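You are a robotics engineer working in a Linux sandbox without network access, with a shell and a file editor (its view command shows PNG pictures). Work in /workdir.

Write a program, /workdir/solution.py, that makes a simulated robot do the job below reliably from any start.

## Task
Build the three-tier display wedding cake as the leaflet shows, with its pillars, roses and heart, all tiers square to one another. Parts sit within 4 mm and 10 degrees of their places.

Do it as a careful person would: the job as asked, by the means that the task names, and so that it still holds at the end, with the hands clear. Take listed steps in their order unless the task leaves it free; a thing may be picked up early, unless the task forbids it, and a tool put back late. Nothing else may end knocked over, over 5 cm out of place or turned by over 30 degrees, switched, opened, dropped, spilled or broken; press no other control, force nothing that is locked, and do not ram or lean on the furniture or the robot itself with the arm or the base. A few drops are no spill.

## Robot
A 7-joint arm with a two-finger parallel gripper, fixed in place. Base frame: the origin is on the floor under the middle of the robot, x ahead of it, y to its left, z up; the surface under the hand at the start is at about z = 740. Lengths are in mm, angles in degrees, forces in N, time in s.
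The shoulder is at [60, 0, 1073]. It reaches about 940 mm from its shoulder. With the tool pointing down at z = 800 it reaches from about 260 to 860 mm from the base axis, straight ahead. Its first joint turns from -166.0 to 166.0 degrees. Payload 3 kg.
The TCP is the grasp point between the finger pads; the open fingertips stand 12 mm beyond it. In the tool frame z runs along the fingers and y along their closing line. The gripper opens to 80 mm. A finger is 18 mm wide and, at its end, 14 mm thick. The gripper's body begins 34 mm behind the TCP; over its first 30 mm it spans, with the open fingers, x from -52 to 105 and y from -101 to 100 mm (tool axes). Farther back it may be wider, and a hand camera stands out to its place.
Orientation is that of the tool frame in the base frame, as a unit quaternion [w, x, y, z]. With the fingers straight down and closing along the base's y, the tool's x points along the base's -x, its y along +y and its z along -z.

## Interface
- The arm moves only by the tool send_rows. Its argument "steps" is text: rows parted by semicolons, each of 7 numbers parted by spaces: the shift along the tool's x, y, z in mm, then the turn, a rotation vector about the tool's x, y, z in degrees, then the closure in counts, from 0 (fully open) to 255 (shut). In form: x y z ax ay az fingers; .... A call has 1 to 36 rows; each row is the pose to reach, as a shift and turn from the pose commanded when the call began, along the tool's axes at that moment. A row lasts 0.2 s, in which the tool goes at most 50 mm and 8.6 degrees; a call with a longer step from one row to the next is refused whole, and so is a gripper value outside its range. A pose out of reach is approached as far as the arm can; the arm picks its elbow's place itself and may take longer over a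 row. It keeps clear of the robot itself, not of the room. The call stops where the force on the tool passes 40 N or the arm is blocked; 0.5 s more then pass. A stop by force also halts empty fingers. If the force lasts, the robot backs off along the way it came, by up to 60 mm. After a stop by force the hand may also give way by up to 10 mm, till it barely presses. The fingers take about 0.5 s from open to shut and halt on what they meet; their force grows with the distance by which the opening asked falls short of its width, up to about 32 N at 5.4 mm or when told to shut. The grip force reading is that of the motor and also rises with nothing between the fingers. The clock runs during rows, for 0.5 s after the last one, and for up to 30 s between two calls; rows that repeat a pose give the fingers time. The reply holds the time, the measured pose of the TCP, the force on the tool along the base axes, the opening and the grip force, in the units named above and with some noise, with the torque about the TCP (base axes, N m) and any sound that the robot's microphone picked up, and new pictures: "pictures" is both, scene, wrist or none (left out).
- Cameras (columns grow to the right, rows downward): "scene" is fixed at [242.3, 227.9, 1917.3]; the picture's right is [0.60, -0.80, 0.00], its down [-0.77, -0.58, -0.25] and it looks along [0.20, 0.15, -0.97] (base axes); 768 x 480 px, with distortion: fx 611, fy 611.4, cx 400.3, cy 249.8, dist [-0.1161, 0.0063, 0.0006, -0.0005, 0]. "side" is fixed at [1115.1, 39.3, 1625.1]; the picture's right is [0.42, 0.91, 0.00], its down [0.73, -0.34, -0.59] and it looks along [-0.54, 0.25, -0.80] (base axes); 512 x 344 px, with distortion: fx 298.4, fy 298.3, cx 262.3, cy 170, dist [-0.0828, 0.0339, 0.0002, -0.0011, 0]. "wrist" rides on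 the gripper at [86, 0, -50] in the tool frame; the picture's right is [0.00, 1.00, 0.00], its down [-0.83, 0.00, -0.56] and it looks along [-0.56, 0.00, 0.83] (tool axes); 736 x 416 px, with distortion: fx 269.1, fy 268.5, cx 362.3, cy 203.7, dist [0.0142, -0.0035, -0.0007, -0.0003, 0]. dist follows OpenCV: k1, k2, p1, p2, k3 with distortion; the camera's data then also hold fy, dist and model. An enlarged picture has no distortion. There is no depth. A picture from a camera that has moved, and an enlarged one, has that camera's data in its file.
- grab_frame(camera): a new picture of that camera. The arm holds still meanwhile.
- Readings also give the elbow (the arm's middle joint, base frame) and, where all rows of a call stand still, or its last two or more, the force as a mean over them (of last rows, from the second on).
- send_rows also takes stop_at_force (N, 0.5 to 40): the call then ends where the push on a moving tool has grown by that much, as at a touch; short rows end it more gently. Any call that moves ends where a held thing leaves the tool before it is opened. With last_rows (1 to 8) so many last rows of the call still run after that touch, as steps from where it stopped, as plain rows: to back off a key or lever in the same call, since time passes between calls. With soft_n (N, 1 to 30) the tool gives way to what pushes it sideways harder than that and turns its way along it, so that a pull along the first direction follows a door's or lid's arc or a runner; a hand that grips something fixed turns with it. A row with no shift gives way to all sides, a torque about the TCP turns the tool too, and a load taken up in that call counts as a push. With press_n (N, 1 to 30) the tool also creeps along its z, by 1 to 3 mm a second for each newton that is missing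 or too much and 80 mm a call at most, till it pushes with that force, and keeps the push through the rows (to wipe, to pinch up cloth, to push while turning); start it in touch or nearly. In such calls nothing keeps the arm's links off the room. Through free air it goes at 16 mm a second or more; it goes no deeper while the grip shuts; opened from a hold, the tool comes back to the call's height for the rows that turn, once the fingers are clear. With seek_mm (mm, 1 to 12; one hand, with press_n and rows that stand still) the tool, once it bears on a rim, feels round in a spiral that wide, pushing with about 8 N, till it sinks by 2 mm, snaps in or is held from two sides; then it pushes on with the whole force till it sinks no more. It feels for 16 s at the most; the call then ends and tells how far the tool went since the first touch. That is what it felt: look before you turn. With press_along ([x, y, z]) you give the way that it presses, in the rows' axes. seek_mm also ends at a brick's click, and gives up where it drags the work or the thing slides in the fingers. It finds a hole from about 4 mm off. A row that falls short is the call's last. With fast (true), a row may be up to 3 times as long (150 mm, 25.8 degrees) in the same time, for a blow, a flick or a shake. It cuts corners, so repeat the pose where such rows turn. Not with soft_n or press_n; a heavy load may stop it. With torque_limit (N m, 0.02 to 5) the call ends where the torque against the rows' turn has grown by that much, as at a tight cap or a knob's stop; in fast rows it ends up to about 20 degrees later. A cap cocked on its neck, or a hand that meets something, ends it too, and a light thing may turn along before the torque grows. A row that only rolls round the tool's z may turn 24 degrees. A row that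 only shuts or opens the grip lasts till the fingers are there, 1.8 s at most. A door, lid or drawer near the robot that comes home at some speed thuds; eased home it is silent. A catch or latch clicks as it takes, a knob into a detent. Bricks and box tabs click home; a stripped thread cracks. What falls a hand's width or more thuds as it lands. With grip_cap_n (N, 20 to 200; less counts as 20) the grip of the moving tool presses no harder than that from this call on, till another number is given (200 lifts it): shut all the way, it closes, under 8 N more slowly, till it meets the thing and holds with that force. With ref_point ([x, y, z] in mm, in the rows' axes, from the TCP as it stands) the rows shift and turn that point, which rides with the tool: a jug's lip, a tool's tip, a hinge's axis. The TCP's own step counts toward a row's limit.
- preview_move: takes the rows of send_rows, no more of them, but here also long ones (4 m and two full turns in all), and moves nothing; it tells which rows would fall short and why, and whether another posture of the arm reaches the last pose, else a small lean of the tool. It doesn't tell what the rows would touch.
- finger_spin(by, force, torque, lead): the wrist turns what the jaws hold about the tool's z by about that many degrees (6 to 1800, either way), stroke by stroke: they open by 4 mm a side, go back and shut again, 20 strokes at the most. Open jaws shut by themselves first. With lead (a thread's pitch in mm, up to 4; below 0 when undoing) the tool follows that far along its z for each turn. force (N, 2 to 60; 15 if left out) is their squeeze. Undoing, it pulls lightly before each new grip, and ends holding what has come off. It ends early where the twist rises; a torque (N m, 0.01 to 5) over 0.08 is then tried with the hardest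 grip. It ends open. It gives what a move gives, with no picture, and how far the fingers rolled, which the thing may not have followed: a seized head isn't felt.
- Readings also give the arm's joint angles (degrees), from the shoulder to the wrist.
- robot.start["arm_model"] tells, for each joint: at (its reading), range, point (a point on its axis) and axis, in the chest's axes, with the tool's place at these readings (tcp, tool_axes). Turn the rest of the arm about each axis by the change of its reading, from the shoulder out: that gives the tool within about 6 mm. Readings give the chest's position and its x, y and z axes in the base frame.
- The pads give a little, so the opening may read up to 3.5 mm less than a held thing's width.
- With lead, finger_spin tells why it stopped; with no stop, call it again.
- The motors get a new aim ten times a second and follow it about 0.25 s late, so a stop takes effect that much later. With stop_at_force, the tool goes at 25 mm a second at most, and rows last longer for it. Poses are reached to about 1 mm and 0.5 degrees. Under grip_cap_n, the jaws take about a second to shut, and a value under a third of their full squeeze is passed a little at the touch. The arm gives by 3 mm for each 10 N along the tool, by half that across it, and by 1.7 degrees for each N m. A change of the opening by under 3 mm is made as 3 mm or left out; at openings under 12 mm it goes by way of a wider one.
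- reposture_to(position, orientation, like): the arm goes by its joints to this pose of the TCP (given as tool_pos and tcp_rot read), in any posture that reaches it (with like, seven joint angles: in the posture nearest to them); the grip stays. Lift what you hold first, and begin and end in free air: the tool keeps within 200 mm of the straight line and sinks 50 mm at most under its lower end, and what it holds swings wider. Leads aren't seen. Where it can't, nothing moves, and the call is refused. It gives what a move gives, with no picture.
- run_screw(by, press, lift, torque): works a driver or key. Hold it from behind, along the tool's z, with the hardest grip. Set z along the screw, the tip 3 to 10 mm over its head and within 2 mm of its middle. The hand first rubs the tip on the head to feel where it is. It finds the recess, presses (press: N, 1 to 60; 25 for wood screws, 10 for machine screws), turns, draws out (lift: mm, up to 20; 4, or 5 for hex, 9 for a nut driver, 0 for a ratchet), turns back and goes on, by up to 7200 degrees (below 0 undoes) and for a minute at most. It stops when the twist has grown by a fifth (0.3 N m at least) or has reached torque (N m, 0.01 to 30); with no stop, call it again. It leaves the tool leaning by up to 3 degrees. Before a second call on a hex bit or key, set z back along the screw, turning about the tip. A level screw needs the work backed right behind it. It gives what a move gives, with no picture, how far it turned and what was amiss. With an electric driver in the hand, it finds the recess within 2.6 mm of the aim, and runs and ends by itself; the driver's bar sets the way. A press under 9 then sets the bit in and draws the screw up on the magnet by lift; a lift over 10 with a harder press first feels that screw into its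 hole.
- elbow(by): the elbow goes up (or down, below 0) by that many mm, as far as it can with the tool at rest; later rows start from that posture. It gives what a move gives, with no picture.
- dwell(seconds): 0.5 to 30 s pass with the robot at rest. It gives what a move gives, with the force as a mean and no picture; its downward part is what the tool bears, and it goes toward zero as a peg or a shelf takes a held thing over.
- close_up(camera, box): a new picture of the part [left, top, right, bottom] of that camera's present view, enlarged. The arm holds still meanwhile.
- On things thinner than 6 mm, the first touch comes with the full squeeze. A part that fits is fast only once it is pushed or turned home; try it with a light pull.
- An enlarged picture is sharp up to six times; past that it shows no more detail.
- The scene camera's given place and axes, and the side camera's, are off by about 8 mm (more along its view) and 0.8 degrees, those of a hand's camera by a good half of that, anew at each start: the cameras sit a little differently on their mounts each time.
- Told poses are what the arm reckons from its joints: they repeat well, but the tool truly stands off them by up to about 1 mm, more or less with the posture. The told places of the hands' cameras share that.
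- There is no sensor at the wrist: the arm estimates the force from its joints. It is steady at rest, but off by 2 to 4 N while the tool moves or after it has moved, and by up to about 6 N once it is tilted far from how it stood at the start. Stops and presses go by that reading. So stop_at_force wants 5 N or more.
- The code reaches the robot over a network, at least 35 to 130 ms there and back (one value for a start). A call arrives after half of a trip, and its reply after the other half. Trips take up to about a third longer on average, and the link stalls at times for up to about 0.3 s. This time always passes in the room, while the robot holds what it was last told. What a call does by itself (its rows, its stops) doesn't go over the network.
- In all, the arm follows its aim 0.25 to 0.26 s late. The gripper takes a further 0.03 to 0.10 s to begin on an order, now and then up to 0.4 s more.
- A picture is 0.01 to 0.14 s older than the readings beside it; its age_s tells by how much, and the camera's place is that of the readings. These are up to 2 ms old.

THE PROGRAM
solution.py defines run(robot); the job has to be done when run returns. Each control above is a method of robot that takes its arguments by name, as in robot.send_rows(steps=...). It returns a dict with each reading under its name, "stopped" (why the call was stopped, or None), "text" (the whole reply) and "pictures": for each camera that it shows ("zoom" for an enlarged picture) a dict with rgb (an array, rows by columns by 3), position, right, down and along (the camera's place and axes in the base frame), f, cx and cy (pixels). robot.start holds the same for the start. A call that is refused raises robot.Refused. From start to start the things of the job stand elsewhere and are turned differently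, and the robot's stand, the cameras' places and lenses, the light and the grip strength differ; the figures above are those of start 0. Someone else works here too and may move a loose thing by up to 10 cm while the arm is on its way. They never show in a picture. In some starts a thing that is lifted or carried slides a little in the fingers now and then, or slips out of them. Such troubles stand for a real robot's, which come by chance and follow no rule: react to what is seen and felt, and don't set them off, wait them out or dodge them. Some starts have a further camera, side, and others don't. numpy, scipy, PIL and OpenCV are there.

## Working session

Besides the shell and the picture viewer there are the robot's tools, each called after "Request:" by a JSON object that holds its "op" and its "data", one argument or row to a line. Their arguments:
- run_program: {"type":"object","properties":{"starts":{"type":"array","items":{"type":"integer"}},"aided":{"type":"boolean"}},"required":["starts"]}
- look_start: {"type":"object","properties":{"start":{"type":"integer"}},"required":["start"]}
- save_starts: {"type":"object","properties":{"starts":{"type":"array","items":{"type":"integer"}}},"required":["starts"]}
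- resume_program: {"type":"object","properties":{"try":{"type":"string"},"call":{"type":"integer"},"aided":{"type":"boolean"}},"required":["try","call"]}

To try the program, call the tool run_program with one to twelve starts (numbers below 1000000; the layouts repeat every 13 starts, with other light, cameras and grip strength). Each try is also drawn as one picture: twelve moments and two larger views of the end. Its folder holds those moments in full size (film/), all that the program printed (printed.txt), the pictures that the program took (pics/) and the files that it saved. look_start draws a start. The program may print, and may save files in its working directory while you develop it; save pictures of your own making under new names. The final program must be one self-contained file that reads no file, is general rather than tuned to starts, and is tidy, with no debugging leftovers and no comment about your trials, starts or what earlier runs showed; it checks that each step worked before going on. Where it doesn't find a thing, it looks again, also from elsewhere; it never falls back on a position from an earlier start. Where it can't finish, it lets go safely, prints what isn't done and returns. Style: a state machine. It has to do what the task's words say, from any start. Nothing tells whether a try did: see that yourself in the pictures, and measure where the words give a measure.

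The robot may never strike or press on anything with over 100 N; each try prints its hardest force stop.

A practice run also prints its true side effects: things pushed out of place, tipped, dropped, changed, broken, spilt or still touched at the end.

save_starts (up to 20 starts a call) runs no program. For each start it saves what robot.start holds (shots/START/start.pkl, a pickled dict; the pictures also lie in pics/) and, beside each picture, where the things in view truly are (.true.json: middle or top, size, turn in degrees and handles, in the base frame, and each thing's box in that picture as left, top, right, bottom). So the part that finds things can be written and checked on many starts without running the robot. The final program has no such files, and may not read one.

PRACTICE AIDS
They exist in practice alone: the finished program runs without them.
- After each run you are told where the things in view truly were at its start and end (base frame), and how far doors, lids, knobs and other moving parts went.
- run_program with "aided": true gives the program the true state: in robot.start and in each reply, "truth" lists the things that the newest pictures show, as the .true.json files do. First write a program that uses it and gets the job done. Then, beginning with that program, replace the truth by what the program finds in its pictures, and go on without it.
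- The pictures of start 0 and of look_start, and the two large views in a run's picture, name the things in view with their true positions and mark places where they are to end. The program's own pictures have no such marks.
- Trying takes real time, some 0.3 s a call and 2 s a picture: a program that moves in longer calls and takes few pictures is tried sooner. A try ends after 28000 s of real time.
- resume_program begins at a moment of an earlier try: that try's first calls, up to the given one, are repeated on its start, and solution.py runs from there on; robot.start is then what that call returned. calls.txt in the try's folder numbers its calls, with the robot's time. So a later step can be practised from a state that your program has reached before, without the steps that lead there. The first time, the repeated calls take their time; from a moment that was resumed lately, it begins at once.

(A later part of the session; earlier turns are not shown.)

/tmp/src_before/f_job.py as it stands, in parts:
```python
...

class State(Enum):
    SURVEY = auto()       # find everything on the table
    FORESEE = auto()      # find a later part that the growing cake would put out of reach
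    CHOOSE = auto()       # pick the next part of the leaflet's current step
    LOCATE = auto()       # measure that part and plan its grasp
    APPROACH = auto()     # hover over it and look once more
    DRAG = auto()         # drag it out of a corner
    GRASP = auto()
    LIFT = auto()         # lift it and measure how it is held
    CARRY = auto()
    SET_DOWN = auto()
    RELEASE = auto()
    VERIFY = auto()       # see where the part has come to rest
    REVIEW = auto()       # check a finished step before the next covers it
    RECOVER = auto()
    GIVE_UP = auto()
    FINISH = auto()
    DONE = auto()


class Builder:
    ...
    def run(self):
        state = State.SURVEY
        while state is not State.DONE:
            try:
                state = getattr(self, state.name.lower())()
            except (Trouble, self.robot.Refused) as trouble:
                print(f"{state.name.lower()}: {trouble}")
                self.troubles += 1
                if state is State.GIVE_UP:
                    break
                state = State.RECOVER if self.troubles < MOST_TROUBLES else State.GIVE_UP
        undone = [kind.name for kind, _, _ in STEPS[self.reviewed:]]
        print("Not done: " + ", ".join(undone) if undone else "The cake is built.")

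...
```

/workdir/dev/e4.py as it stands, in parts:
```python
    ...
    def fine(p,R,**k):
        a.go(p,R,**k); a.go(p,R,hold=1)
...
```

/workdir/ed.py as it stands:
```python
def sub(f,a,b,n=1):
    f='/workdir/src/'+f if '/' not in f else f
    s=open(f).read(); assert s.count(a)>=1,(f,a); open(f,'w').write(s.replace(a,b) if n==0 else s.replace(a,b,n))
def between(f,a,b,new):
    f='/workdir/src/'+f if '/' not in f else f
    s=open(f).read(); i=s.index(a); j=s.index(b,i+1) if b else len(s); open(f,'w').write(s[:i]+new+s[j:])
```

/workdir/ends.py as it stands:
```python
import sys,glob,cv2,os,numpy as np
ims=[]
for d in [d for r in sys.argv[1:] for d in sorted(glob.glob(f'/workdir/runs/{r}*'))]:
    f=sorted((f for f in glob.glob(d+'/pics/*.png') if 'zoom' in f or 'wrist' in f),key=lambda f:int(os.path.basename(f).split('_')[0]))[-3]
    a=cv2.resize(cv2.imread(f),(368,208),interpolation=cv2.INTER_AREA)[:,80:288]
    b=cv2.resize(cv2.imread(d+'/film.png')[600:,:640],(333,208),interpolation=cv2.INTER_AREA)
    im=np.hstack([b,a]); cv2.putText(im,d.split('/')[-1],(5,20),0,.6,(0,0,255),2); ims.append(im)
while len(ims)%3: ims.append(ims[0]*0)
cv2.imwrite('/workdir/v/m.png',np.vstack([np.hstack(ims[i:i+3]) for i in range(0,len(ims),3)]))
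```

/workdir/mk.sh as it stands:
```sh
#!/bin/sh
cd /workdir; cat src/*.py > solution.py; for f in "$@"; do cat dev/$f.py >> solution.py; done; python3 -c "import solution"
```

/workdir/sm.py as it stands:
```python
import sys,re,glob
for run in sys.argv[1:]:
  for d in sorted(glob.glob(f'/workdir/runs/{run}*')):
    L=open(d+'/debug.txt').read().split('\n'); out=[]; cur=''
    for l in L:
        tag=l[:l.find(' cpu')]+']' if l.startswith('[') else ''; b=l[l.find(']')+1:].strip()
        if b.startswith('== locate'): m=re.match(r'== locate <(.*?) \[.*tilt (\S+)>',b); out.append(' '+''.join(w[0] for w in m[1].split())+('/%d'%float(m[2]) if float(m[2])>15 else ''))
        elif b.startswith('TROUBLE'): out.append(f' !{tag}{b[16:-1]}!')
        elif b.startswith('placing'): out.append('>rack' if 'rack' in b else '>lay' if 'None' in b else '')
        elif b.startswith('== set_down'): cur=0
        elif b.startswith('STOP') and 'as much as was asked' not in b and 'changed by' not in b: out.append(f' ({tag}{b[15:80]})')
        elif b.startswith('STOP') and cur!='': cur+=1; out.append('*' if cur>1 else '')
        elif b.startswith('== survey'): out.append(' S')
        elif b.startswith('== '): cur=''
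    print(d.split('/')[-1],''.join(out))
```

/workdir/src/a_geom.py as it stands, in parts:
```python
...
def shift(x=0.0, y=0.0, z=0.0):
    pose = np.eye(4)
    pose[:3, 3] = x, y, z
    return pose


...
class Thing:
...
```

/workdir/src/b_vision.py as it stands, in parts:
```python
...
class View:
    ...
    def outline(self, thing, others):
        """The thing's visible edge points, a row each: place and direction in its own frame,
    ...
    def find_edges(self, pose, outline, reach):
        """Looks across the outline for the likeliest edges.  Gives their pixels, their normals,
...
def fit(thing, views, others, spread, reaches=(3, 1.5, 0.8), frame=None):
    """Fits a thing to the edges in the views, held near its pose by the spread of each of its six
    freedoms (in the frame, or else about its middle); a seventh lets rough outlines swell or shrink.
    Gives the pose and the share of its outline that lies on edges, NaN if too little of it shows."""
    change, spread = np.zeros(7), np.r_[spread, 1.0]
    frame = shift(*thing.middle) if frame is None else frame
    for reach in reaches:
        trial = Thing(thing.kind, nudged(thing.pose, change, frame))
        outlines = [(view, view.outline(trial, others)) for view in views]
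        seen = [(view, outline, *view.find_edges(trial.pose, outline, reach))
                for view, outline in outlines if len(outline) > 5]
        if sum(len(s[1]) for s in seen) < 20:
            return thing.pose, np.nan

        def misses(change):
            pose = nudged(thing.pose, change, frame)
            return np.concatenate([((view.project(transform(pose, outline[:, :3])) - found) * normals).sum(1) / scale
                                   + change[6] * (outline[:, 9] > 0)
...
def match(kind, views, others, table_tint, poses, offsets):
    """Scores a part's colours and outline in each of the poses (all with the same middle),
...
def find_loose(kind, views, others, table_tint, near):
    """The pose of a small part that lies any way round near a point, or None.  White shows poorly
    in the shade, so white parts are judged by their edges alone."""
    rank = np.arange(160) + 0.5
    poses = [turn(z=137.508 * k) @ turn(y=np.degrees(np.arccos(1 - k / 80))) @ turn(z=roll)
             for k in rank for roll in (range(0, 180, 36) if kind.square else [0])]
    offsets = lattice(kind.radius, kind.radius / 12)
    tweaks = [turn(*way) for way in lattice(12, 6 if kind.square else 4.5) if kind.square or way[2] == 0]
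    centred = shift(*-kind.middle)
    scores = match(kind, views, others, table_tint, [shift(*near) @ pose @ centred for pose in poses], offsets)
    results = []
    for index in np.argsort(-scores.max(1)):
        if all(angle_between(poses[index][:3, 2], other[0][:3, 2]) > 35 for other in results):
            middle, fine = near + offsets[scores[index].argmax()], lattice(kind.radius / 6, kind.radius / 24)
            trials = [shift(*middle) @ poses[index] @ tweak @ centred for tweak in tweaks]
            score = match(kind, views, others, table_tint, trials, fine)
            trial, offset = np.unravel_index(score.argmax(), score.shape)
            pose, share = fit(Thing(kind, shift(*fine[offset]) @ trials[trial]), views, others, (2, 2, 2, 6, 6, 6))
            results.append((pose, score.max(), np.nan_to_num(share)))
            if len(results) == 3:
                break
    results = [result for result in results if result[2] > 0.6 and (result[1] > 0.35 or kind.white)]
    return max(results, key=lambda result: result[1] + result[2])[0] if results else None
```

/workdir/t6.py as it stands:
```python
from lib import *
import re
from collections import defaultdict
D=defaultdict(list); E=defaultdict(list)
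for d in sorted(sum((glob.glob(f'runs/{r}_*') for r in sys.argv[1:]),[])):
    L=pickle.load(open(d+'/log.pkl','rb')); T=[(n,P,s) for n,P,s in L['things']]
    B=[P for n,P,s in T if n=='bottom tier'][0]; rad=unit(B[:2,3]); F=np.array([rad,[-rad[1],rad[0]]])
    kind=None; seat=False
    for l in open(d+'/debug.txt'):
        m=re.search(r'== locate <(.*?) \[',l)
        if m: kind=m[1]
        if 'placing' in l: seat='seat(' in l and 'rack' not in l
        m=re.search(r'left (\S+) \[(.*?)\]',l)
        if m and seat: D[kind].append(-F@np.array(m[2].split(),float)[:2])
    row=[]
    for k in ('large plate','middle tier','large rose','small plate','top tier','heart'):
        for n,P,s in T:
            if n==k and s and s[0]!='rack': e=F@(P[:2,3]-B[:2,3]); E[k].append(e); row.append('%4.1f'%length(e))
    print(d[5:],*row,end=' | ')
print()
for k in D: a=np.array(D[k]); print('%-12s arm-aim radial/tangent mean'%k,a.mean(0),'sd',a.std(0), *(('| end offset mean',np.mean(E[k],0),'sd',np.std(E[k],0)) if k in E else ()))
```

```bash
cd /workdir && python3 - <<'EOF'
from ed import *
sub('b_vision.py','trial = Thing(thing.kind, nudged','moved = Thing(thing.kind, nudged')
sub('b_vision.py','view.outline(trial, others)','view.outline(moved, others)')
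sub('b_vision.py','view.find_edges(trial.pose,','view.find_edges(moved.pose,')
between('b_vision.py','            trials = [shift(*middle)','            results.append','''            nearby = [shift(*middle) @ poses[index] @ tweak @ centred for tweak in tweaks]
            score = match(kind, views, others, table_tint, nearby, fine)
            best, offset = np.unravel_index(score.argmax(), score.shape)
            pose, share = fit(Thing(kind, shift(*fine[offset]) @ nearby[best]), views, others, (2, 2, 2, 6, 6, 6))
''')
sub('f_job.py','except (Trouble, self.robot.Refused) as trouble:','except (Trouble, self.robot.Refused, *FIT_ERRORS) as trouble:')
sub('f_job.py','''

class State(Enum):''','''FIT_ERRORS = (ValueError, IndexError, cv2.error)    # what a fit raises where a picture shows too little


class State(Enum):''')
EOF
sed -n 3,12p src/f_job.py; ./mk.sh log tr; rm -f debug.txt
```

```text
# ------------------------------------------------------------------- the state machine

TOUCH = 7               # the push that counts as a touch
MOST_TROUBLES = 60
MOST_TRIES = 60         # grasps in a row that bring no part onto the cake
AT_REST = np.array([430, 60, 1200, 0, 0, 0])
NUDGES = (0, 0, 4, -4)  # shifts along the camera's line of sight, tried in turn where a part won't go in
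FIT_ERRORS = (ValueError, IndexError, cv2.error)    # what a fit raises where a picture shows too little
```

Request:
{"op": "run_program", "data": {
  "starts": [71,72,73,74,75,76,77,78,79,80,81,82]
}}

```text
start 71: the program ran to its end; ended at 1417 s after 788 calls; force stops 0; side effects: none; picture: runs/033_start71/film.png
truly, at the start (base frame, mm): bottom tier middle [359.0, 471.0, 777.0], turned -48.0 degrees; small sugar rose middle [-8.0, 658.0, 773.0], turned -45.0 degrees; long pillar middle [127.0, 793.0, 795.0], turned -45.0 degrees; short pillar middle [82.0, 748.0, 790.0], turned -45.0 degrees; small sugar rose middle [37.0, 612.0, 773.0], turned -45.0 degrees; long pillar middle [173.0, 748.0, 795.0], turned -45.0 degrees; short pillar middle [127.0, 703.0, 790.0], turned -45.0 degrees; small sugar rose middle [204.0, 522.0, 756.0], turned -137.0 degrees; long pillar middle [218.0, 703.0, 795.0], turned -45.0 degrees; short pillar middle [173.0, 658.0, 790.0], turned -45.0 degrees; small sugar rose middle [270.0, 592.0, 753.0], turned -151.0 degrees; long pillar middle [263.0, 658.0, 795.0], turned -45.0 degrees; short pillar middle [218.0, 612.0, 790.0], turned -45.0 degrees; large separator plate middle [673.0, 221.0, 763.0], turned -150.0 degrees; middle tier middle [431.0, 210.0, 773.0], turned -51.0 degrees; large sugar rose middle [73.0, 667.0, 779.0], turned -45.0 degrees
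truly, at the end (base frame, mm): bottom tier middle [359.0, 471.0, 777.0], turned -48.0 degrees; small sugar rose middle [412.0, 519.0, 815.0], turned -77.0 degrees; long pillar middle [354.0, 373.0, 837.0], turned -74.0 degrees; short pillar middle [302.0, 472.0, 950.0], turned -70.0 degrees; small sugar rose middle [310.0, 524.0, 815.0], turned -79.0 degrees; long pillar middle [363.0, 568.0, 837.0], turned -68.0 degrees; short pillar middle [361.0, 526.0, 950.0], turned -61.0 degrees; small sugar rose middle [305.0, 422.0, 815.0], turned -78.0 degrees; long pillar middle [456.0, 466.0, 837.0], turned -81.0 degrees; short pillar middle [415.0, 467.0, 950.0], turned -74.0 degrees; small sugar rose middle [407.0, 417.0, 815.0], turned -18.0 degrees; long pillar middle [262.0, 475.0, 837.0], turned -60.0 degrees; short pillar middle [355.0, 413.0, 950.0], turned -62.0 degrees; large separator plate middle [358.0, 471.0, 891.0], turned -138.0 degrees; middle tier middle [358.0, 469.0, 907.0], turned -47.0 degrees; large sugar rose middle [358.0, 468.0, 939.0], turned -49.0 degrees
lift: the small rose did not come up
carry: the arm was stopped on its way
The cake is built.

start 72: the program ran to its end; ended at 1047 s after 594 calls; force stops 0; side effects: none; picture: runs/033_start72/film.png
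truly, at the start (base frame, mm): bottom tier middle [456.0, 435.0, 777.0], turned -45.0 degrees; small sugar rose middle [105.0, 634.0, 773.0], turned -46.0 degrees; long pillar middle [242.0, 768.0, 795.0], turned -46.0 degrees; short pillar middle [196.0, 723.0, 790.0], turned -46.0 degrees; small sugar rose middle [150.0, 588.0, 773.0], turned -46.0 degrees; long pillar middle [287.0, 722.0, 795.0], turned -46.0 degrees; short pillar middle [241.0, 677.0, 790.0], turned -46.0 degrees; small sugar rose middle [81.0, 785.0, 757.0], turned 51.0 degrees; long pillar middle [332.0, 676.0, 795.0], turned -46.0 degrees; short pillar middle [286.0, 632.0, 790.0], turned -46.0 degrees; small sugar rose middle [274.0, 456.0, 756.0], turned -134.0 degrees; long pillar middle [376.0, 631.0, 795.0], turned -46.0 degrees; short pillar middle [331.0, 586.0, 790.0], turned -46.0 degrees; large separator plate middle [803.0, 202.0, 763.0], turned -44.0 degrees; middle tier middle [540.0, 217.0, 773.0], turned -72.0 degrees; large sugar rose middle [186.0, 642.0, 779.0], turned -46.0 degrees
truly, at the end (base frame, mm): bottom tier middle [456.0, 435.0, 777.0], turned -45.0 degrees; small sugar rose middle [506.0, 485.0, 815.0], turned -83.0 degrees; long pillar middle [456.0, 532.0, 837.0], turned -68.0 degrees; short pillar middle [455.0, 490.0, 950.0], turned -69.0 degrees; small sugar rose middle [405.0, 485.0, 815.0], turned -54.0 degrees; long pillar middle [358.0, 434.0, 837.0], turned -70.0 degrees; short pillar middle [399.0, 433.0, 950.0], turned -77.0 degrees; small sugar rose middle [405.0, 384.0, 815.0], turned 150.0 degrees; long pillar middle [456.0, 337.0, 837.0], turned -85.0 degrees; short pillar middle [512.0, 434.0, 950.0], turned -65.0 degrees; small sugar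 rose middle [507.0, 384.0, 815.0], turned 59.0 degrees; long pillar middle [553.0, 435.0, 837.0], turned -57.0 degrees; short pillar middle [456.0, 377.0, 950.0], turned -72.0 degrees; large separator plate middle [456.0, 434.0, 891.0], turned -45.0 degrees; middle tier middle [456.0, 434.0, 907.0], turned -45.0 degrees; large sugar rose middle [456.0, 434.0, 939.0], turned -18.0 degrees
The cake is built.

start 73: the program ran to its end; ended at 1142 s after 645 calls; force stops 0; side effects: none; picture: runs/033_start73/film.png
truly, at the start (base frame, mm): bottom tier middle [404.0, 331.0, 777.0], turned -41.0 degrees; small sugar rose middle [1.0, 631.0, 757.0], turned -126.0 degrees; long pillar middle [198.0, 652.0, 795.0], turned -45.0 degrees; short pillar middle [153.0, 607.0, 790.0], turned -45.0 degrees; small sugar rose middle [107.0, 471.0, 773.0], turned -45.0 degrees; long pillar middle [243.0, 607.0, 795.0], turned -45.0 degrees; short pillar middle [198.0, 561.0, 790.0], turned -45.0 degrees; small sugar rose middle [153.0, 426.0, 773.0], turned -45.0 degrees; long pillar middle [289.0, 561.0, 795.0], turned -45.0 degrees; short pillar middle [243.0, 516.0, 790.0], turned -45.0 degrees; small sugar rose middle [139.0, 310.0, 761.0], turned -28.0 degrees; long pillar middle [334.0, 516.0, 795.0], turned -45.0 degrees; short pillar middle [289.0, 471.0, 790.0], turned -45.0 degrees; large separator plate middle [752.0, 72.0, 763.0], turned -50.0 degrees; middle tier middle [516.0, 96.0, 773.0], turned -50.0 degrees; large sugar rose middle [144.0, 525.0, 779.0], turned -45.0 degrees
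truly, at the end (base frame, mm): bottom tier middle [403.0, 331.0, 777.0], turned -41.0 degrees; small sugar rose middle [355.0, 277.0, 815.0], turned -101.0 degrees; long pillar middle [501.0, 337.0, 837.0], turned -86.0 degrees; short pillar middle [407.0, 273.0, 950.0], turned -92.0 degrees; small sugar rose middle [349.0, 379.0, 815.0], turned -50.0 degrees; long pillar middle [397.0, 428.0, 837.0], turned -71.0 degrees; short pillar middle [459.0, 334.0, 950.0], turned -88.0 degrees; small sugar rose middle [457.0, 283.0, 815.0], turned -80.0 degrees; long pillar middle [306.0, 325.0, 837.0], turned -54.0 degrees; short pillar middle [398.0, 386.0, 950.0], turned -63.0 degrees; small sugar rose middle [451.0, 385.0, 815.0], turned -161.0 degrees; long pillar middle [410.0, 233.0, 837.0], turned -79.0 degrees; short pillar middle [346.0, 325.0, 950.0], turned 3.0 degrees; large separator plate middle [403.0, 330.0, 891.0], turned -41.0 degrees; middle tier middle [402.0, 330.0, 907.0], turned -40.0 degrees; large sugar rose middle [403.0, 329.0, 939.0], turned -23.0 degrees
The cake is built.

start 74: the program ran to its end; ended at 1207 s after 696 calls; force stops 0; side effects: none; picture: runs/033_start74/film.png
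truly, at the start (base frame, mm): bottom tier middle [385.0, 364.0, 777.0], turned -45.0 degrees; small sugar rose middle [251.0, 432.0, 756.0], turned -135.0 degrees; long pillar middle [170.0, 690.0, 795.0], turned -48.0 degrees; short pillar middle [123.0, 646.0, 790.0], turned -48.0 degrees; small sugar rose middle [71.0, 513.0, 773.0], turned -48.0 degrees; long pillar middle [213.0, 642.0, 795.0], turned -48.0 degrees; short pillar middle [166.0, 599.0, 790.0], turned -48.0 degrees; small sugar rose middle [-26.0, 634.0, 761.0], turned -106.0 degrees; long pillar middle [256.0, 595.0, 795.0], turned -48.0 degrees; short pillar middle [209.0, 552.0, 790.0], turned -48.0 degrees; small sugar rose middle [157.0, 418.0, 773.0], turned -48.0 degrees; long pillar middle [299.0, 547.0, 795.0], turned -48.0 degrees; short pillar middle [252.0, 504.0, 790.0], turned -48.0 degrees; large separator plate middle [717.0, 136.0, 763.0], turned -178.0 degrees; middle tier middle [429.0, 89.0, 773.0], turned -139.0 degrees; large sugar rose middle [109.0, 566.0, 779.0], turned -48.0 degrees
truly, at the end (base frame, mm): bottom tier middle [385.0, 364.0, 777.0], turned -45.0 degrees; small sugar rose middle [437.0, 313.0, 815.0], turned -38.0 degrees; long pillar middle [385.0, 267.0, 837.0], turned -95.0 degrees; short pillar middle [384.0, 420.0, 950.0], turned -84.0 degrees; small sugar rose middle [436.0, 415.0, 815.0], turned -60.0 degrees; long pillar middle [385.0, 462.0, 837.0], turned -79.0 degrees; short pillar middle [328.0, 363.0, 950.0], turned -76.0 degrees; small sugar rose middle [334.0, 415.0, 815.0], turned -178.0 degrees; long pillar middle [287.0, 364.0, 837.0], turned -62.0 degrees; short pillar middle [441.0, 364.0, 950.0], turned -68.0 degrees; small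 sugar rose middle [334.0, 313.0, 815.0], turned -64.0 degrees; long pillar middle [483.0, 364.0, 837.0], turned -91.0 degrees; short pillar middle [386.0, 307.0, 950.0], turned -77.0 degrees; large separator plate middle [385.0, 364.0, 891.0], turned -135.0 degrees; middle tier middle [385.0, 364.0, 907.0], turned -134.0 degrees; large sugar rose middle [386.0, 363.0, 939.0], turned -25.0 degrees
choose: no small rose was found
The cake is built.

start 75: the program ran to its end; ended at 1154 s after 651 calls; force stops 0; side effects: none; picture: runs/033_start75/film.png
truly, at the start (base frame, mm): bottom tier middle [521.0, 442.0, 777.0], turned -47.0 degrees; small sugar rose middle [85.0, 659.0, 761.0], turned 99.0 degrees; long pillar middle [274.0, 761.0, 795.0], turned -36.0 degrees; short pillar middle [236.0, 710.0, 790.0], turned -36.0 degrees; small sugar rose middle [212.0, 569.0, 773.0], turned -36.0 degrees; long pillar middle [326.0, 723.0, 795.0], turned -36.0 degrees; short pillar middle [288.0, 672.0, 790.0], turned -36.0 degrees; small sugar rose middle [263.0, 531.0, 773.0], turned -36.0 degrees; long pillar middle [377.0, 685.0, 795.0], turned -36.0 degrees; short pillar middle [339.0, 634.0, 790.0], turned -36.0 degrees; small sugar rose middle [315.0, 493.0, 773.0], turned -36.0 degrees; long pillar middle [429.0, 647.0, 795.0], turned -36.0 degrees; short pillar middle [391.0, 596.0, 790.0], turned -36.0 degrees; large separator plate middle [835.0, 190.0, 763.0], turned -45.0 degrees; middle tier middle [597.0, 223.0, 773.0], turned 39.0 degrees; large sugar rose middle [239.0, 628.0, 779.0], turned -36.0 degrees
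truly, at the end (base frame, mm): bottom tier middle [521.0, 442.0, 777.0], turned -47.0 degrees; small sugar rose middle [570.0, 389.0, 815.0], turned 58.0 degrees; long pillar middle [524.0, 539.0, 837.0], turned -60.0 degrees; short pillar middle [522.0, 497.0, 950.0], turned -60.0 degrees; small sugar rose middle [573.0, 491.0, 815.0], turned -62.0 degrees; long pillar middle [423.0, 445.0, 837.0], turned -67.0 degrees; short pillar middle [464.0, 442.0, 950.0], turned -57.0 degrees; small sugar rose middle [468.0, 392.0, 815.0], turned -51.0 degrees; long pillar middle [517.0, 344.0, 837.0], turned -67.0 degrees; short pillar middle [576.0, 439.0, 950.0], turned -56.0 degrees; small sugar rose middle [471.0, 494.0, 815.0], turned -31.0 degrees; long pillar middle [619.0, 438.0, 837.0], turned -72.0 degrees; short pillar middle [518.0, 384.0, 950.0], turned -52.0 degrees; large separator plate middle [520.0, 441.0, 891.0], turned 43.0 degrees; middle tier middle [520.0, 441.0, 907.0], turned 43.0 degrees; large sugar rose middle [520.0, 441.0, 939.0], turned -29.0 degrees
carry: the arm was stopped on its way
The cake is built.

start 76: the program ran to its end; ended at 1314 s after 737 calls; force stops 0; side effects: none; picture: runs/033_start76/film.png
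truly, at the start (base frame, mm): bottom tier middle [483.0, 416.0, 777.0], turned -46.0 degrees; small sugar rose middle [112.0, 629.0, 772.0], turned -44.0 degrees; long pillar middle [282.0, 729.0, 795.0], turned -49.0 degrees; short pillar middle [234.0, 687.0, 790.0], turned -49.0 degrees; small sugar rose middle [180.0, 555.0, 773.0], turned -49.0 degrees; long pillar middle [325.0, 681.0, 795.0], turned -49.0 degrees; short pillar middle [277.0, 639.0, 790.0], turned -49.0 degrees; small sugar rose middle [131.0, 447.0, 762.0], turned -159.0 degrees; long pillar middle [367.0, 633.0, 795.0], turned -49.0 degrees; short pillar middle [319.0, 591.0, 790.0], turned -49.0 degrees; small sugar rose middle [146.0, 777.0, 756.0], turned 41.0 degrees; long pillar middle [409.0, 585.0, 795.0], turned -49.0 degrees; short pillar middle [361.0, 543.0, 790.0], turned -49.0 degrees; large separator plate middle [813.0, 149.0, 763.0], turned -46.0 degrees; middle tier middle [572.0, 122.0, 773.0], turned 14.0 degrees; large sugar rose middle [220.0, 607.0, 779.0], turned -49.0 degrees
truly, at the end (base frame, mm): bottom tier middle [483.0, 416.0, 777.0], turned -46.0 degrees; small sugar rose middle [535.0, 466.0, 815.0], turned -111.0 degrees; long pillar middle [485.0, 513.0, 837.0], turned -82.0 degrees; short pillar middle [483.0, 471.0, 950.0], turned -75.0 degrees; small sugar rose middle [430.0, 366.0, 815.0], turned -59.0 degrees; long pillar middle [385.0, 418.0, 837.0], turned -77.0 degrees; short pillar middle [425.0, 416.0, 950.0], turned -78.0 degrees; small sugar rose middle [433.0, 468.0, 815.0], turned -121.0 degrees; long pillar middle [480.0, 318.0, 837.0], turned -79.0 degrees; short pillar middle [538.0, 413.0, 950.0], turned -70.0 degrees; small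 sugar rose middle [532.0, 363.0, 815.0], turned -105.0 degrees; long pillar middle [580.0, 413.0, 837.0], turned -103.0 degrees; short pillar middle [480.0, 358.0, 950.0], turned 2.0 degrees; large separator plate middle [482.0, 416.0, 891.0], turned -46.0 degrees; middle tier middle [482.0, 415.0, 907.0], turned 44.0 degrees; large sugar rose middle [483.0, 415.0, 939.0], turned -15.0 degrees
The cake is built.

start 77: the program ran to its end; ended at 1286 s after 716 calls; force stops 0; side effects: none; picture: runs/033_start77/film.png
truly, at the start (base frame, mm): bottom tier middle [519.0, 408.0, 777.0], turned 45.0 degrees; small sugar rose middle [262.0, 410.0, 773.0], turned 54.0 degrees; long pillar middle [281.0, 726.0, 795.0], turned -47.0 degrees; short pillar middle [234.0, 683.0, 790.0], turned -47.0 degrees; small sugar rose middle [183.0, 549.0, 773.0], turned -47.0 degrees; long pillar middle [324.0, 679.0, 795.0], turned -47.0 degrees; short pillar middle [277.0, 636.0, 790.0], turned -47.0 degrees; small sugar rose middle [52.0, 689.0, 757.0], turned 43.0 degrees; long pillar middle [367.0, 632.0, 795.0], turned -47.0 degrees; short pillar middle [320.0, 589.0, 790.0], turned -47.0 degrees; small sugar rose middle [359.0, 448.0, 761.0], turned 48.0 degrees; long pillar middle [411.0, 585.0, 795.0], turned -47.0 degrees; short pillar middle [364.0, 542.0, 790.0], turned -47.0 degrees; large separator plate middle [805.0, 151.0, 763.0], turned -45.0 degrees; middle tier middle [568.0, 154.0, 773.0], turned -45.0 degrees; large sugar rose middle [221.0, 602.0, 779.0], turned -47.0 degrees
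truly, at the end (base frame, mm): bottom tier middle [519.0, 408.0, 777.0], turned 45.0 degrees; small sugar rose middle [469.0, 460.0, 815.0], turned 47.0 degrees; long pillar middle [520.0, 505.0, 837.0], turned -79.0 degrees; short pillar middle [519.0, 463.0, 950.0], turned -76.0 degrees; small sugar rose middle [569.0, 357.0, 815.0], turned -67.0 degrees; long pillar middle [421.0, 409.0, 837.0], turned -76.0 degrees; short pillar middle [461.0, 407.0, 950.0], turned -76.0 degrees; small sugar rose middle [468.0, 357.0, 815.0], turned 104.0 degrees; long pillar middle [518.0, 311.0, 837.0], turned -76.0 degrees; short pillar middle [517.0, 350.0, 950.0], turned -86.0 degrees; small sugar rose middle [569.0, 459.0, 815.0], turned -123.0 degrees; long pillar middle [616.0, 407.0, 837.0], turned -80.0 degrees; short pillar middle [574.0, 405.0, 950.0], turned -69.0 degrees; large separator plate middle [519.0, 407.0, 891.0], turned -45.0 degrees; middle tier middle [518.0, 406.0, 907.0], turned -46.0 degrees; large sugar rose middle [517.0, 406.0, 939.0], turned -13.0 degrees
approach: the long pillar has moved
approach: the middle tier has moved
The cake is built.

start 78: the program ran to its end; ended at 1247 s after 711 calls; force stops 0; side effects: none; picture: runs/033_start78/film.png
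truly, at the start (base frame, mm): bottom tier middle [491.0, 400.0, 777.0], turned -45.0 degrees; small sugar rose middle [51.0, 635.0, 761.0], turned 63.0 degrees; long pillar middle [251.0, 714.0, 795.0], turned -43.0 degrees; short pillar middle [207.0, 668.0, 790.0], turned -43.0 degrees; small sugar rose middle [345.0, 456.0, 756.0], turned -134.0 degrees; long pillar middle [297.0, 670.0, 795.0], turned -43.0 degrees; short pillar middle [253.0, 624.0, 790.0], turned -43.0 degrees; small sugar rose middle [212.0, 487.0, 773.0], turned -43.0 degrees; long pillar middle [344.0, 626.0, 795.0], turned -43.0 degrees; short pillar middle [300.0, 580.0, 790.0], turned -43.0 degrees; small sugar rose middle [348.0, 347.0, 754.0], turned 46.0 degrees; long pillar middle [390.0, 582.0, 795.0], turned -43.0 degrees; short pillar middle [346.0, 536.0, 790.0], turned -43.0 degrees; large separator plate middle [829.0, 172.0, 763.0], turned -35.0 degrees; middle tier middle [595.0, 135.0, 773.0], turned -35.0 degrees; large sugar rose middle [200.0, 586.0, 779.0], turned -43.0 degrees
truly, at the end (base frame, mm): bottom tier middle [491.0, 400.0, 777.0], turned -45.0 degrees; small sugar rose middle [542.0, 450.0, 815.0], turned 180.0 degrees; long pillar middle [491.0, 497.0, 837.0], turned -75.0 degrees; short pillar middle [491.0, 455.0, 950.0], turned -76.0 degrees; small sugar rose middle [542.0, 349.0, 815.0], turned 75.0 degrees; long pillar middle [393.0, 399.0, 837.0], turned -69.0 degrees; short pillar middle [434.0, 398.0, 950.0], turned -64.0 degrees; small sugar rose middle [440.0, 450.0, 815.0], turned -72.0 degrees; long pillar middle [491.0, 302.0, 837.0], turned -78.0 degrees; short pillar middle [491.0, 342.0, 950.0], turned -83.0 degrees; small sugar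 rose middle [441.0, 349.0, 815.0], turned 26.0 degrees; long pillar middle [589.0, 399.0, 837.0], turned -64.0 degrees; short pillar middle [547.0, 399.0, 950.0], turned -70.0 degrees; large separator plate middle [491.0, 400.0, 891.0], turned -45.0 degrees; middle tier middle [491.0, 399.0, 907.0], turned -45.0 degrees; large sugar rose middle [491.0, 399.0, 939.0], turned -28.0 degrees
approach: the large plate has moved
The cake is built.

start 79: the program ran to its end; ended at 1131 s after 638 calls; force stops 0; side effects: none; picture: runs/033_start79/film.png
truly, at the start (base frame, mm): bottom tier middle [491.0, 314.0, 777.0], turned -46.0 degrees; small sugar rose middle [100.0, 498.0, 773.0], turned 69.0 degrees; long pillar middle [269.0, 652.0, 795.0], turned -45.0 degrees; short pillar middle [223.0, 607.0, 790.0], turned -45.0 degrees; small sugar rose middle [73.0, 636.0, 757.0], turned 66.0 degrees; long pillar middle [314.0, 607.0, 795.0], turned -45.0 degrees; short pillar middle [269.0, 561.0, 790.0], turned -45.0 degrees; small sugar rose middle [123.0, 396.0, 761.0], turned -42.0 degrees; long pillar middle [359.0, 561.0, 795.0], turned -45.0 degrees; short pillar middle [314.0, 516.0, 790.0], turned -45.0 degrees; small sugar rose middle [272.0, 333.0, 773.0], turned -100.0 degrees; long pillar middle [404.0, 516.0, 795.0], turned -45.0 degrees; short pillar middle [359.0, 471.0, 790.0], turned -45.0 degrees; large separator plate middle [804.0, 83.0, 763.0], turned -42.0 degrees; middle tier middle [590.0, 97.0, 773.0], turned -36.0 degrees; large sugar rose middle [214.0, 525.0, 779.0], turned -45.0 degrees
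truly, at the end (base frame, mm): bottom tier middle [491.0, 314.0, 777.0], turned -46.0 degrees; small sugar rose middle [541.0, 262.0, 815.0], turned -46.0 degrees; long pillar middle [589.0, 312.0, 837.0], turned -82.0 degrees; short pillar middle [546.0, 312.0, 950.0], turned -92.0 degrees; small sugar rose middle [440.0, 264.0, 815.0], turned -166.0 degrees; long pillar middle [493.0, 412.0, 837.0], turned -61.0 degrees; short pillar middle [489.0, 257.0, 950.0], turned -78.0 degrees; small sugar rose middle [442.0, 366.0, 815.0], turned -48.0 degrees; long pillar middle [489.0, 217.0, 837.0], turned -72.0 degrees; short pillar middle [433.0, 314.0, 950.0], turned -74.0 degrees; small sugar rose middle [543.0, 364.0, 815.0], turned 168.0 degrees; long pillar middle [394.0, 316.0, 837.0], turned -51.0 degrees; short pillar middle [490.0, 370.0, 950.0], turned -68.0 degrees; large separator plate middle [490.0, 314.0, 891.0], turned -46.0 degrees; middle tier middle [490.0, 313.0, 907.0], turned 44.0 degrees; large sugar rose middle [490.0, 314.0, 939.0], turned -44.0 degrees
The cake is built.

start 80: the program ran to its end; ended at 1258 s after 708 calls; force stops 0; side effects: none; picture: runs/033_start80/film.png
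truly, at the start (base frame, mm): bottom tier middle [559.0, 413.0, 777.0], turned -36.0 degrees; small sugar rose middle [101.0, 662.0, 757.0], turned 47.0 degrees; long pillar middle [339.0, 723.0, 795.0], turned -45.0 degrees; short pillar middle [294.0, 677.0, 790.0], turned -45.0 degrees; small sugar rose middle [249.0, 542.0, 773.0], turned -45.0 degrees; long pillar middle [385.0, 677.0, 795.0], turned -45.0 degrees; short pillar middle [339.0, 632.0, 790.0], turned -45.0 degrees; small sugar rose middle [294.0, 496.0, 773.0], turned -45.0 degrees; long pillar middle [430.0, 632.0, 795.0], turned -45.0 degrees; short pillar middle [385.0, 587.0, 790.0], turned -45.0 degrees; small sugar rose middle [339.0, 451.0, 773.0], turned -45.0 degrees; long pillar middle [475.0, 587.0, 795.0], turned -45.0 degrees; short pillar middle [430.0, 542.0, 790.0], turned -45.0 degrees; large separator plate middle [868.0, 180.0, 763.0], turned -109.0 degrees; middle tier middle [624.0, 150.0, 773.0], turned -42.0 degrees; large sugar rose middle [285.0, 596.0, 779.0], turned -45.0 degrees
truly, at the end (base frame, mm): bottom tier middle [559.0, 413.0, 777.0], turned -36.0 degrees; small sugar rose middle [616.0, 371.0, 815.0], turned 143.0 degrees; long pillar middle [462.0, 398.0, 837.0], turned -62.0 degrees; short pillar middle [503.0, 403.0, 950.0], turned -76.0 degrees; small sugar rose middle [602.0, 471.0, 815.0], turned -66.0 degrees; long pillar middle [544.0, 509.0, 837.0], turned -62.0 degrees; short pillar middle [551.0, 467.0, 950.0], turned -73.0 degrees; small sugar rose middle [500.0, 456.0, 815.0], turned -71.0 degrees; long pillar middle [573.0, 317.0, 837.0], turned -78.0 degrees; short pillar middle [615.0, 420.0, 950.0], turned -71.0 degrees; small sugar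 rose middle [516.0, 355.0, 815.0], turned -47.0 degrees; long pillar middle [655.0, 428.0, 837.0], turned -90.0 degrees; short pillar middle [568.0, 355.0, 950.0], turned -6.0 degrees; large separator plate middle [559.0, 413.0, 891.0], turned -127.0 degrees; middle tier middle [559.0, 412.0, 907.0], turned -36.0 degrees; large sugar rose middle [560.0, 411.0, 939.0], turned -25.0 degrees
lift: the small rose did not come up
review: the bottom tier has moved
The cake is built.

start 81: the program ran to its end; ended at 867 s after 519 calls; force stops 0; side effects: none; picture: runs/033_start81/film.png
truly, at the start (base frame, mm): bottom tier middle [355.0, 475.0, 777.0], turned -49.0 degrees; small sugar rose middle [-21.0, 626.0, 773.0], turned -40.0 degrees; long pillar middle [103.0, 773.0, 795.0], turned -40.0 degrees; short pillar middle [62.0, 724.0, 790.0], turned -40.0 degrees; small sugar rose middle [28.0, 585.0, 773.0], turned -40.0 degrees; long pillar middle [152.0, 732.0, 795.0], turned -40.0 degrees; short pillar middle [111.0, 683.0, 790.0], turned -40.0 degrees; small sugar rose middle [77.0, 544.0, 773.0], turned -40.0 degrees; long pillar middle [201.0, 690.0, 795.0], turned -40.0 degrees; short pillar middle [160.0, 642.0, 790.0], turned -40.0 degrees; small sugar rose middle [126.0, 502.0, 773.0], turned -40.0 degrees; long pillar middle [250.0, 649.0, 795.0], turned -40.0 degrees; short pillar middle [209.0, 600.0, 790.0], turned -40.0 degrees; large separator plate middle [676.0, 250.0, 763.0], turned 47.0 degrees; middle tier middle [424.0, 208.0, 773.0], turned 48.0 degrees; large sugar rose middle [60.0, 642.0, 779.0], turned -40.0 degrees
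truly, at the end (base frame, mm): bottom tier middle [355.0, 475.0, 777.0], turned -49.0 degrees; small sugar rose middle [300.0, 428.0, 815.0], turned -79.0 degrees; long pillar middle [362.0, 572.0, 837.0], turned -65.0 degrees; short pillar middle [359.0, 530.0, 950.0], turned -66.0 degrees; small sugar rose middle [307.0, 530.0, 815.0], turned -48.0 degrees; long pillar middle [452.0, 468.0, 837.0], turned -74.0 degrees; short pillar middle [298.0, 478.0, 950.0], turned -60.0 degrees; small sugar rose middle [409.0, 522.0, 815.0], turned -57.0 degrees; long pillar middle [257.0, 482.0, 837.0], turned -51.0 degrees; short pillar middle [350.0, 418.0, 950.0], turned -65.0 degrees; small sugar rose middle [402.0, 420.0, 815.0], turned -56.0 degrees; long pillar middle [347.0, 378.0, 837.0], turned -66.0 degrees; short pillar middle [411.0, 469.0, 950.0], turned -56.0 degrees; large separator plate middle [355.0, 475.0, 891.0], turned 41.0 degrees; middle tier middle [355.0, 474.0, 907.0], turned 41.0 degrees; large sugar rose middle [355.0, 474.0, 939.0], turned -8.0 degrees
The cake is built.

start 82: the program ran to its end; ended at 1660 s after 835 calls; force stops 0; side effects: none; picture: runs/033_start82/film.png
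truly, at the start (base frame, mm): bottom tier middle [563.0, 482.0, 777.0], turned -45.0 degrees; small sugar rose middle [143.0, 589.0, 761.0], turned -89.0 degrees; long pillar middle [339.0, 793.0, 795.0], turned -45.0 degrees; short pillar middle [294.0, 748.0, 790.0], turned -45.0 degrees; small sugar rose middle [249.0, 612.0, 773.0], turned -45.0 degrees; long pillar middle [385.0, 748.0, 795.0], turned -45.0 degrees; short pillar middle [339.0, 703.0, 790.0], turned -45.0 degrees; small sugar rose middle [294.0, 567.0, 773.0], turned -45.0 degrees; long pillar middle [430.0, 703.0, 795.0], turned -45.0 degrees; short pillar middle [385.0, 658.0, 790.0], turned -45.0 degrees; small sugar rose middle [382.0, 435.0, 761.0], turned 150.0 degrees; long pillar middle [475.0, 658.0, 795.0], turned -45.0 degrees; short pillar middle [430.0, 612.0, 790.0], turned -45.0 degrees; large separator plate middle [896.0, 197.0, 763.0], turned -60.0 degrees; middle tier middle [631.0, 215.0, 773.0], turned -2.0 degrees; large sugar rose middle [285.0, 667.0, 779.0], turned -45.0 degrees
truly, at the end (base frame, mm): bottom tier middle [563.0, 482.0, 777.0], turned -45.0 degrees; small sugar rose middle [512.0, 432.0, 815.0], turned -174.0 degrees; long pillar middle [563.0, 580.0, 837.0], turned -68.0 degrees; short pillar middle [563.0, 537.0, 950.0], turned -75.0 degrees; small sugar rose middle [512.0, 533.0, 815.0], turned -64.0 degrees; long pillar middle [465.0, 482.0, 837.0], turned -60.0 degrees; short pillar middle [506.0, 480.0, 950.0], turned -62.0 degrees; small sugar rose middle [614.0, 533.0, 815.0], turned -68.0 degrees; long pillar middle [563.0, 384.0, 837.0], turned -77.0 degrees; short pillar middle [619.0, 480.0, 950.0], turned -61.0 degrees; small sugar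 rose middle [614.0, 432.0, 815.0], turned -160.0 degrees; long pillar middle [661.0, 482.0, 837.0], turned -100.0 degrees; short pillar middle [562.0, 424.0, 950.0], turned -83.0 degrees; large separator plate middle [563.0, 481.0, 891.0], turned -45.0 degrees; middle tier middle [563.0, 480.0, 907.0], turned 45.0 degrees; large sugar rose middle [562.0, 480.0, 939.0], turned -60.0 degrees
grasp: the small rose is not in the fingers
The cake is built.
```

```bash
cd /workdir && python3 sm.py 033 | sed 's/stopped in row [0-9]*: //; s/; the commanded po[a-z ]*//; s/ lp lp lp lp lp mt lr sp sp sp sp sp tt h/ ../' | cut -c1-330; python3 t6.py 033 | head -1; python3 ends.py 033
```

```text
033_start71  S sr/71>lay sr/89>lay sr ([138 v44]the held thing left the tool) ![138 v44]'the small rose did not come up'! S sr/89 sr/90 sr sr lp ([309 v90]stopped in row 9: the held thing left the tool; the commanded pos) ![309 v90]'the arm was stopped on its way'! S lp/90>lay lp lp lp lp/89 lp mt lr sp sp sp sp sp tt h/101
033_start72  S sr/88 sr/90>lay sr sr sr/88 ..
033_start73  S sr/89>lay sr/178>lay sr sr sr/87 sr/83** ([235 v67]it sank and bears again, or is held from two si) ..
033_start74  S sr/89>lay sr sr sr/89 ![175 v54]'no small rose was found'! S sr/179>lay sr/82 ([272 v83]it sank and bears again, or is held from two si) ..
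033_start75  S sr/178>lay sr sr sr sr/83>lay sr/90 lp lp lp lp lp ([333 v91]the held thing left the tool) ![333 v91]'the arm was stopped on its way'! S lp/15 mt lr sp sp sp sp sp tt h
033_start76  S sr/88>lay sr/139>lay sr sr sr/90 sr/85>lay sr/90>lay sr/90>lay sr/90 ..
033_start77  S tt>lay sr/89 sr/119>lay sr sr sr/81 ([239 v71]it sank and bears again, or is held from two si) lp lp lp lp ![327 v91]'the long pillar has moved'! S lp lp mt ![446 v132]'the middle tier has moved'! S mt lr sp sp sp sp sp tt h
033_start78  S sr/75>lay sr/88>lay sr/179>lay sr sr/89 sr/87 sr/88 lp lp lp lp lp ![397 v112]'the large plate has moved'! S lp mt lr sp sp sp sp sp tt h
033_start79  S sr/88 sr/179>lay sr ([158 v51]it sank and bears again, or is held from two si) sr sr/78 ([222 v67]stopped in row 3: it sank and bears again, or is held from two si) ..
033_start80  S tt>lay sr/87>lay sr sr sr sr/87 ([187 v56]the held thing left the tool) ![187 v56]'the small rose did not come up'! S sr/80* lp lp lp lp lp ![387 v113]'the bottom tier has moved'! S lp mt lr sp sp sp sp sp tt h
033_start81  S sr sr sr sr ..
033_start82  S sr/178>lay sr/178>lay sr sr sr/89 sr/178>lay sr/178>lay sr/91 ![291 v85]'the small rose is not in the fingers'! S sr/91>lay sr/89 ../101>lay h/101
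033_start71  1.0  1.0  1.8  0.6  0.7  0.4 | 033_start72  0.4  1.2  1.2  0.6  0.7  0.4 | 033_start73  0.8  1.1  0.6  0.9  0.7  0.5 | 033_start74  0.9  0.5  1.2  0.8  1.4  1.2 | 033_start75  0.9  0.7  0.6  0.5  0.7  0.5 | 033_start76  0.8  0.4  1.3  0.4  0.8  0.6 | 033_start77  1.2  1.1  1.5  0.6  0.5  0.4 | 033_start78  1.3  0.6  0.6  0.7  0.7  0.6 | 033_start79  2.3  1.3  0.8  0.2  1.1  1.0 | 033_start80  2.2  1.4  2.0  0.5  1.1  1.5 | 033_start81  0.2  1.3  0.9  0.6  0.4  0.3 | 033_start82  0.3  1.0  1.5  0.8  0.6  1.1 | 
```

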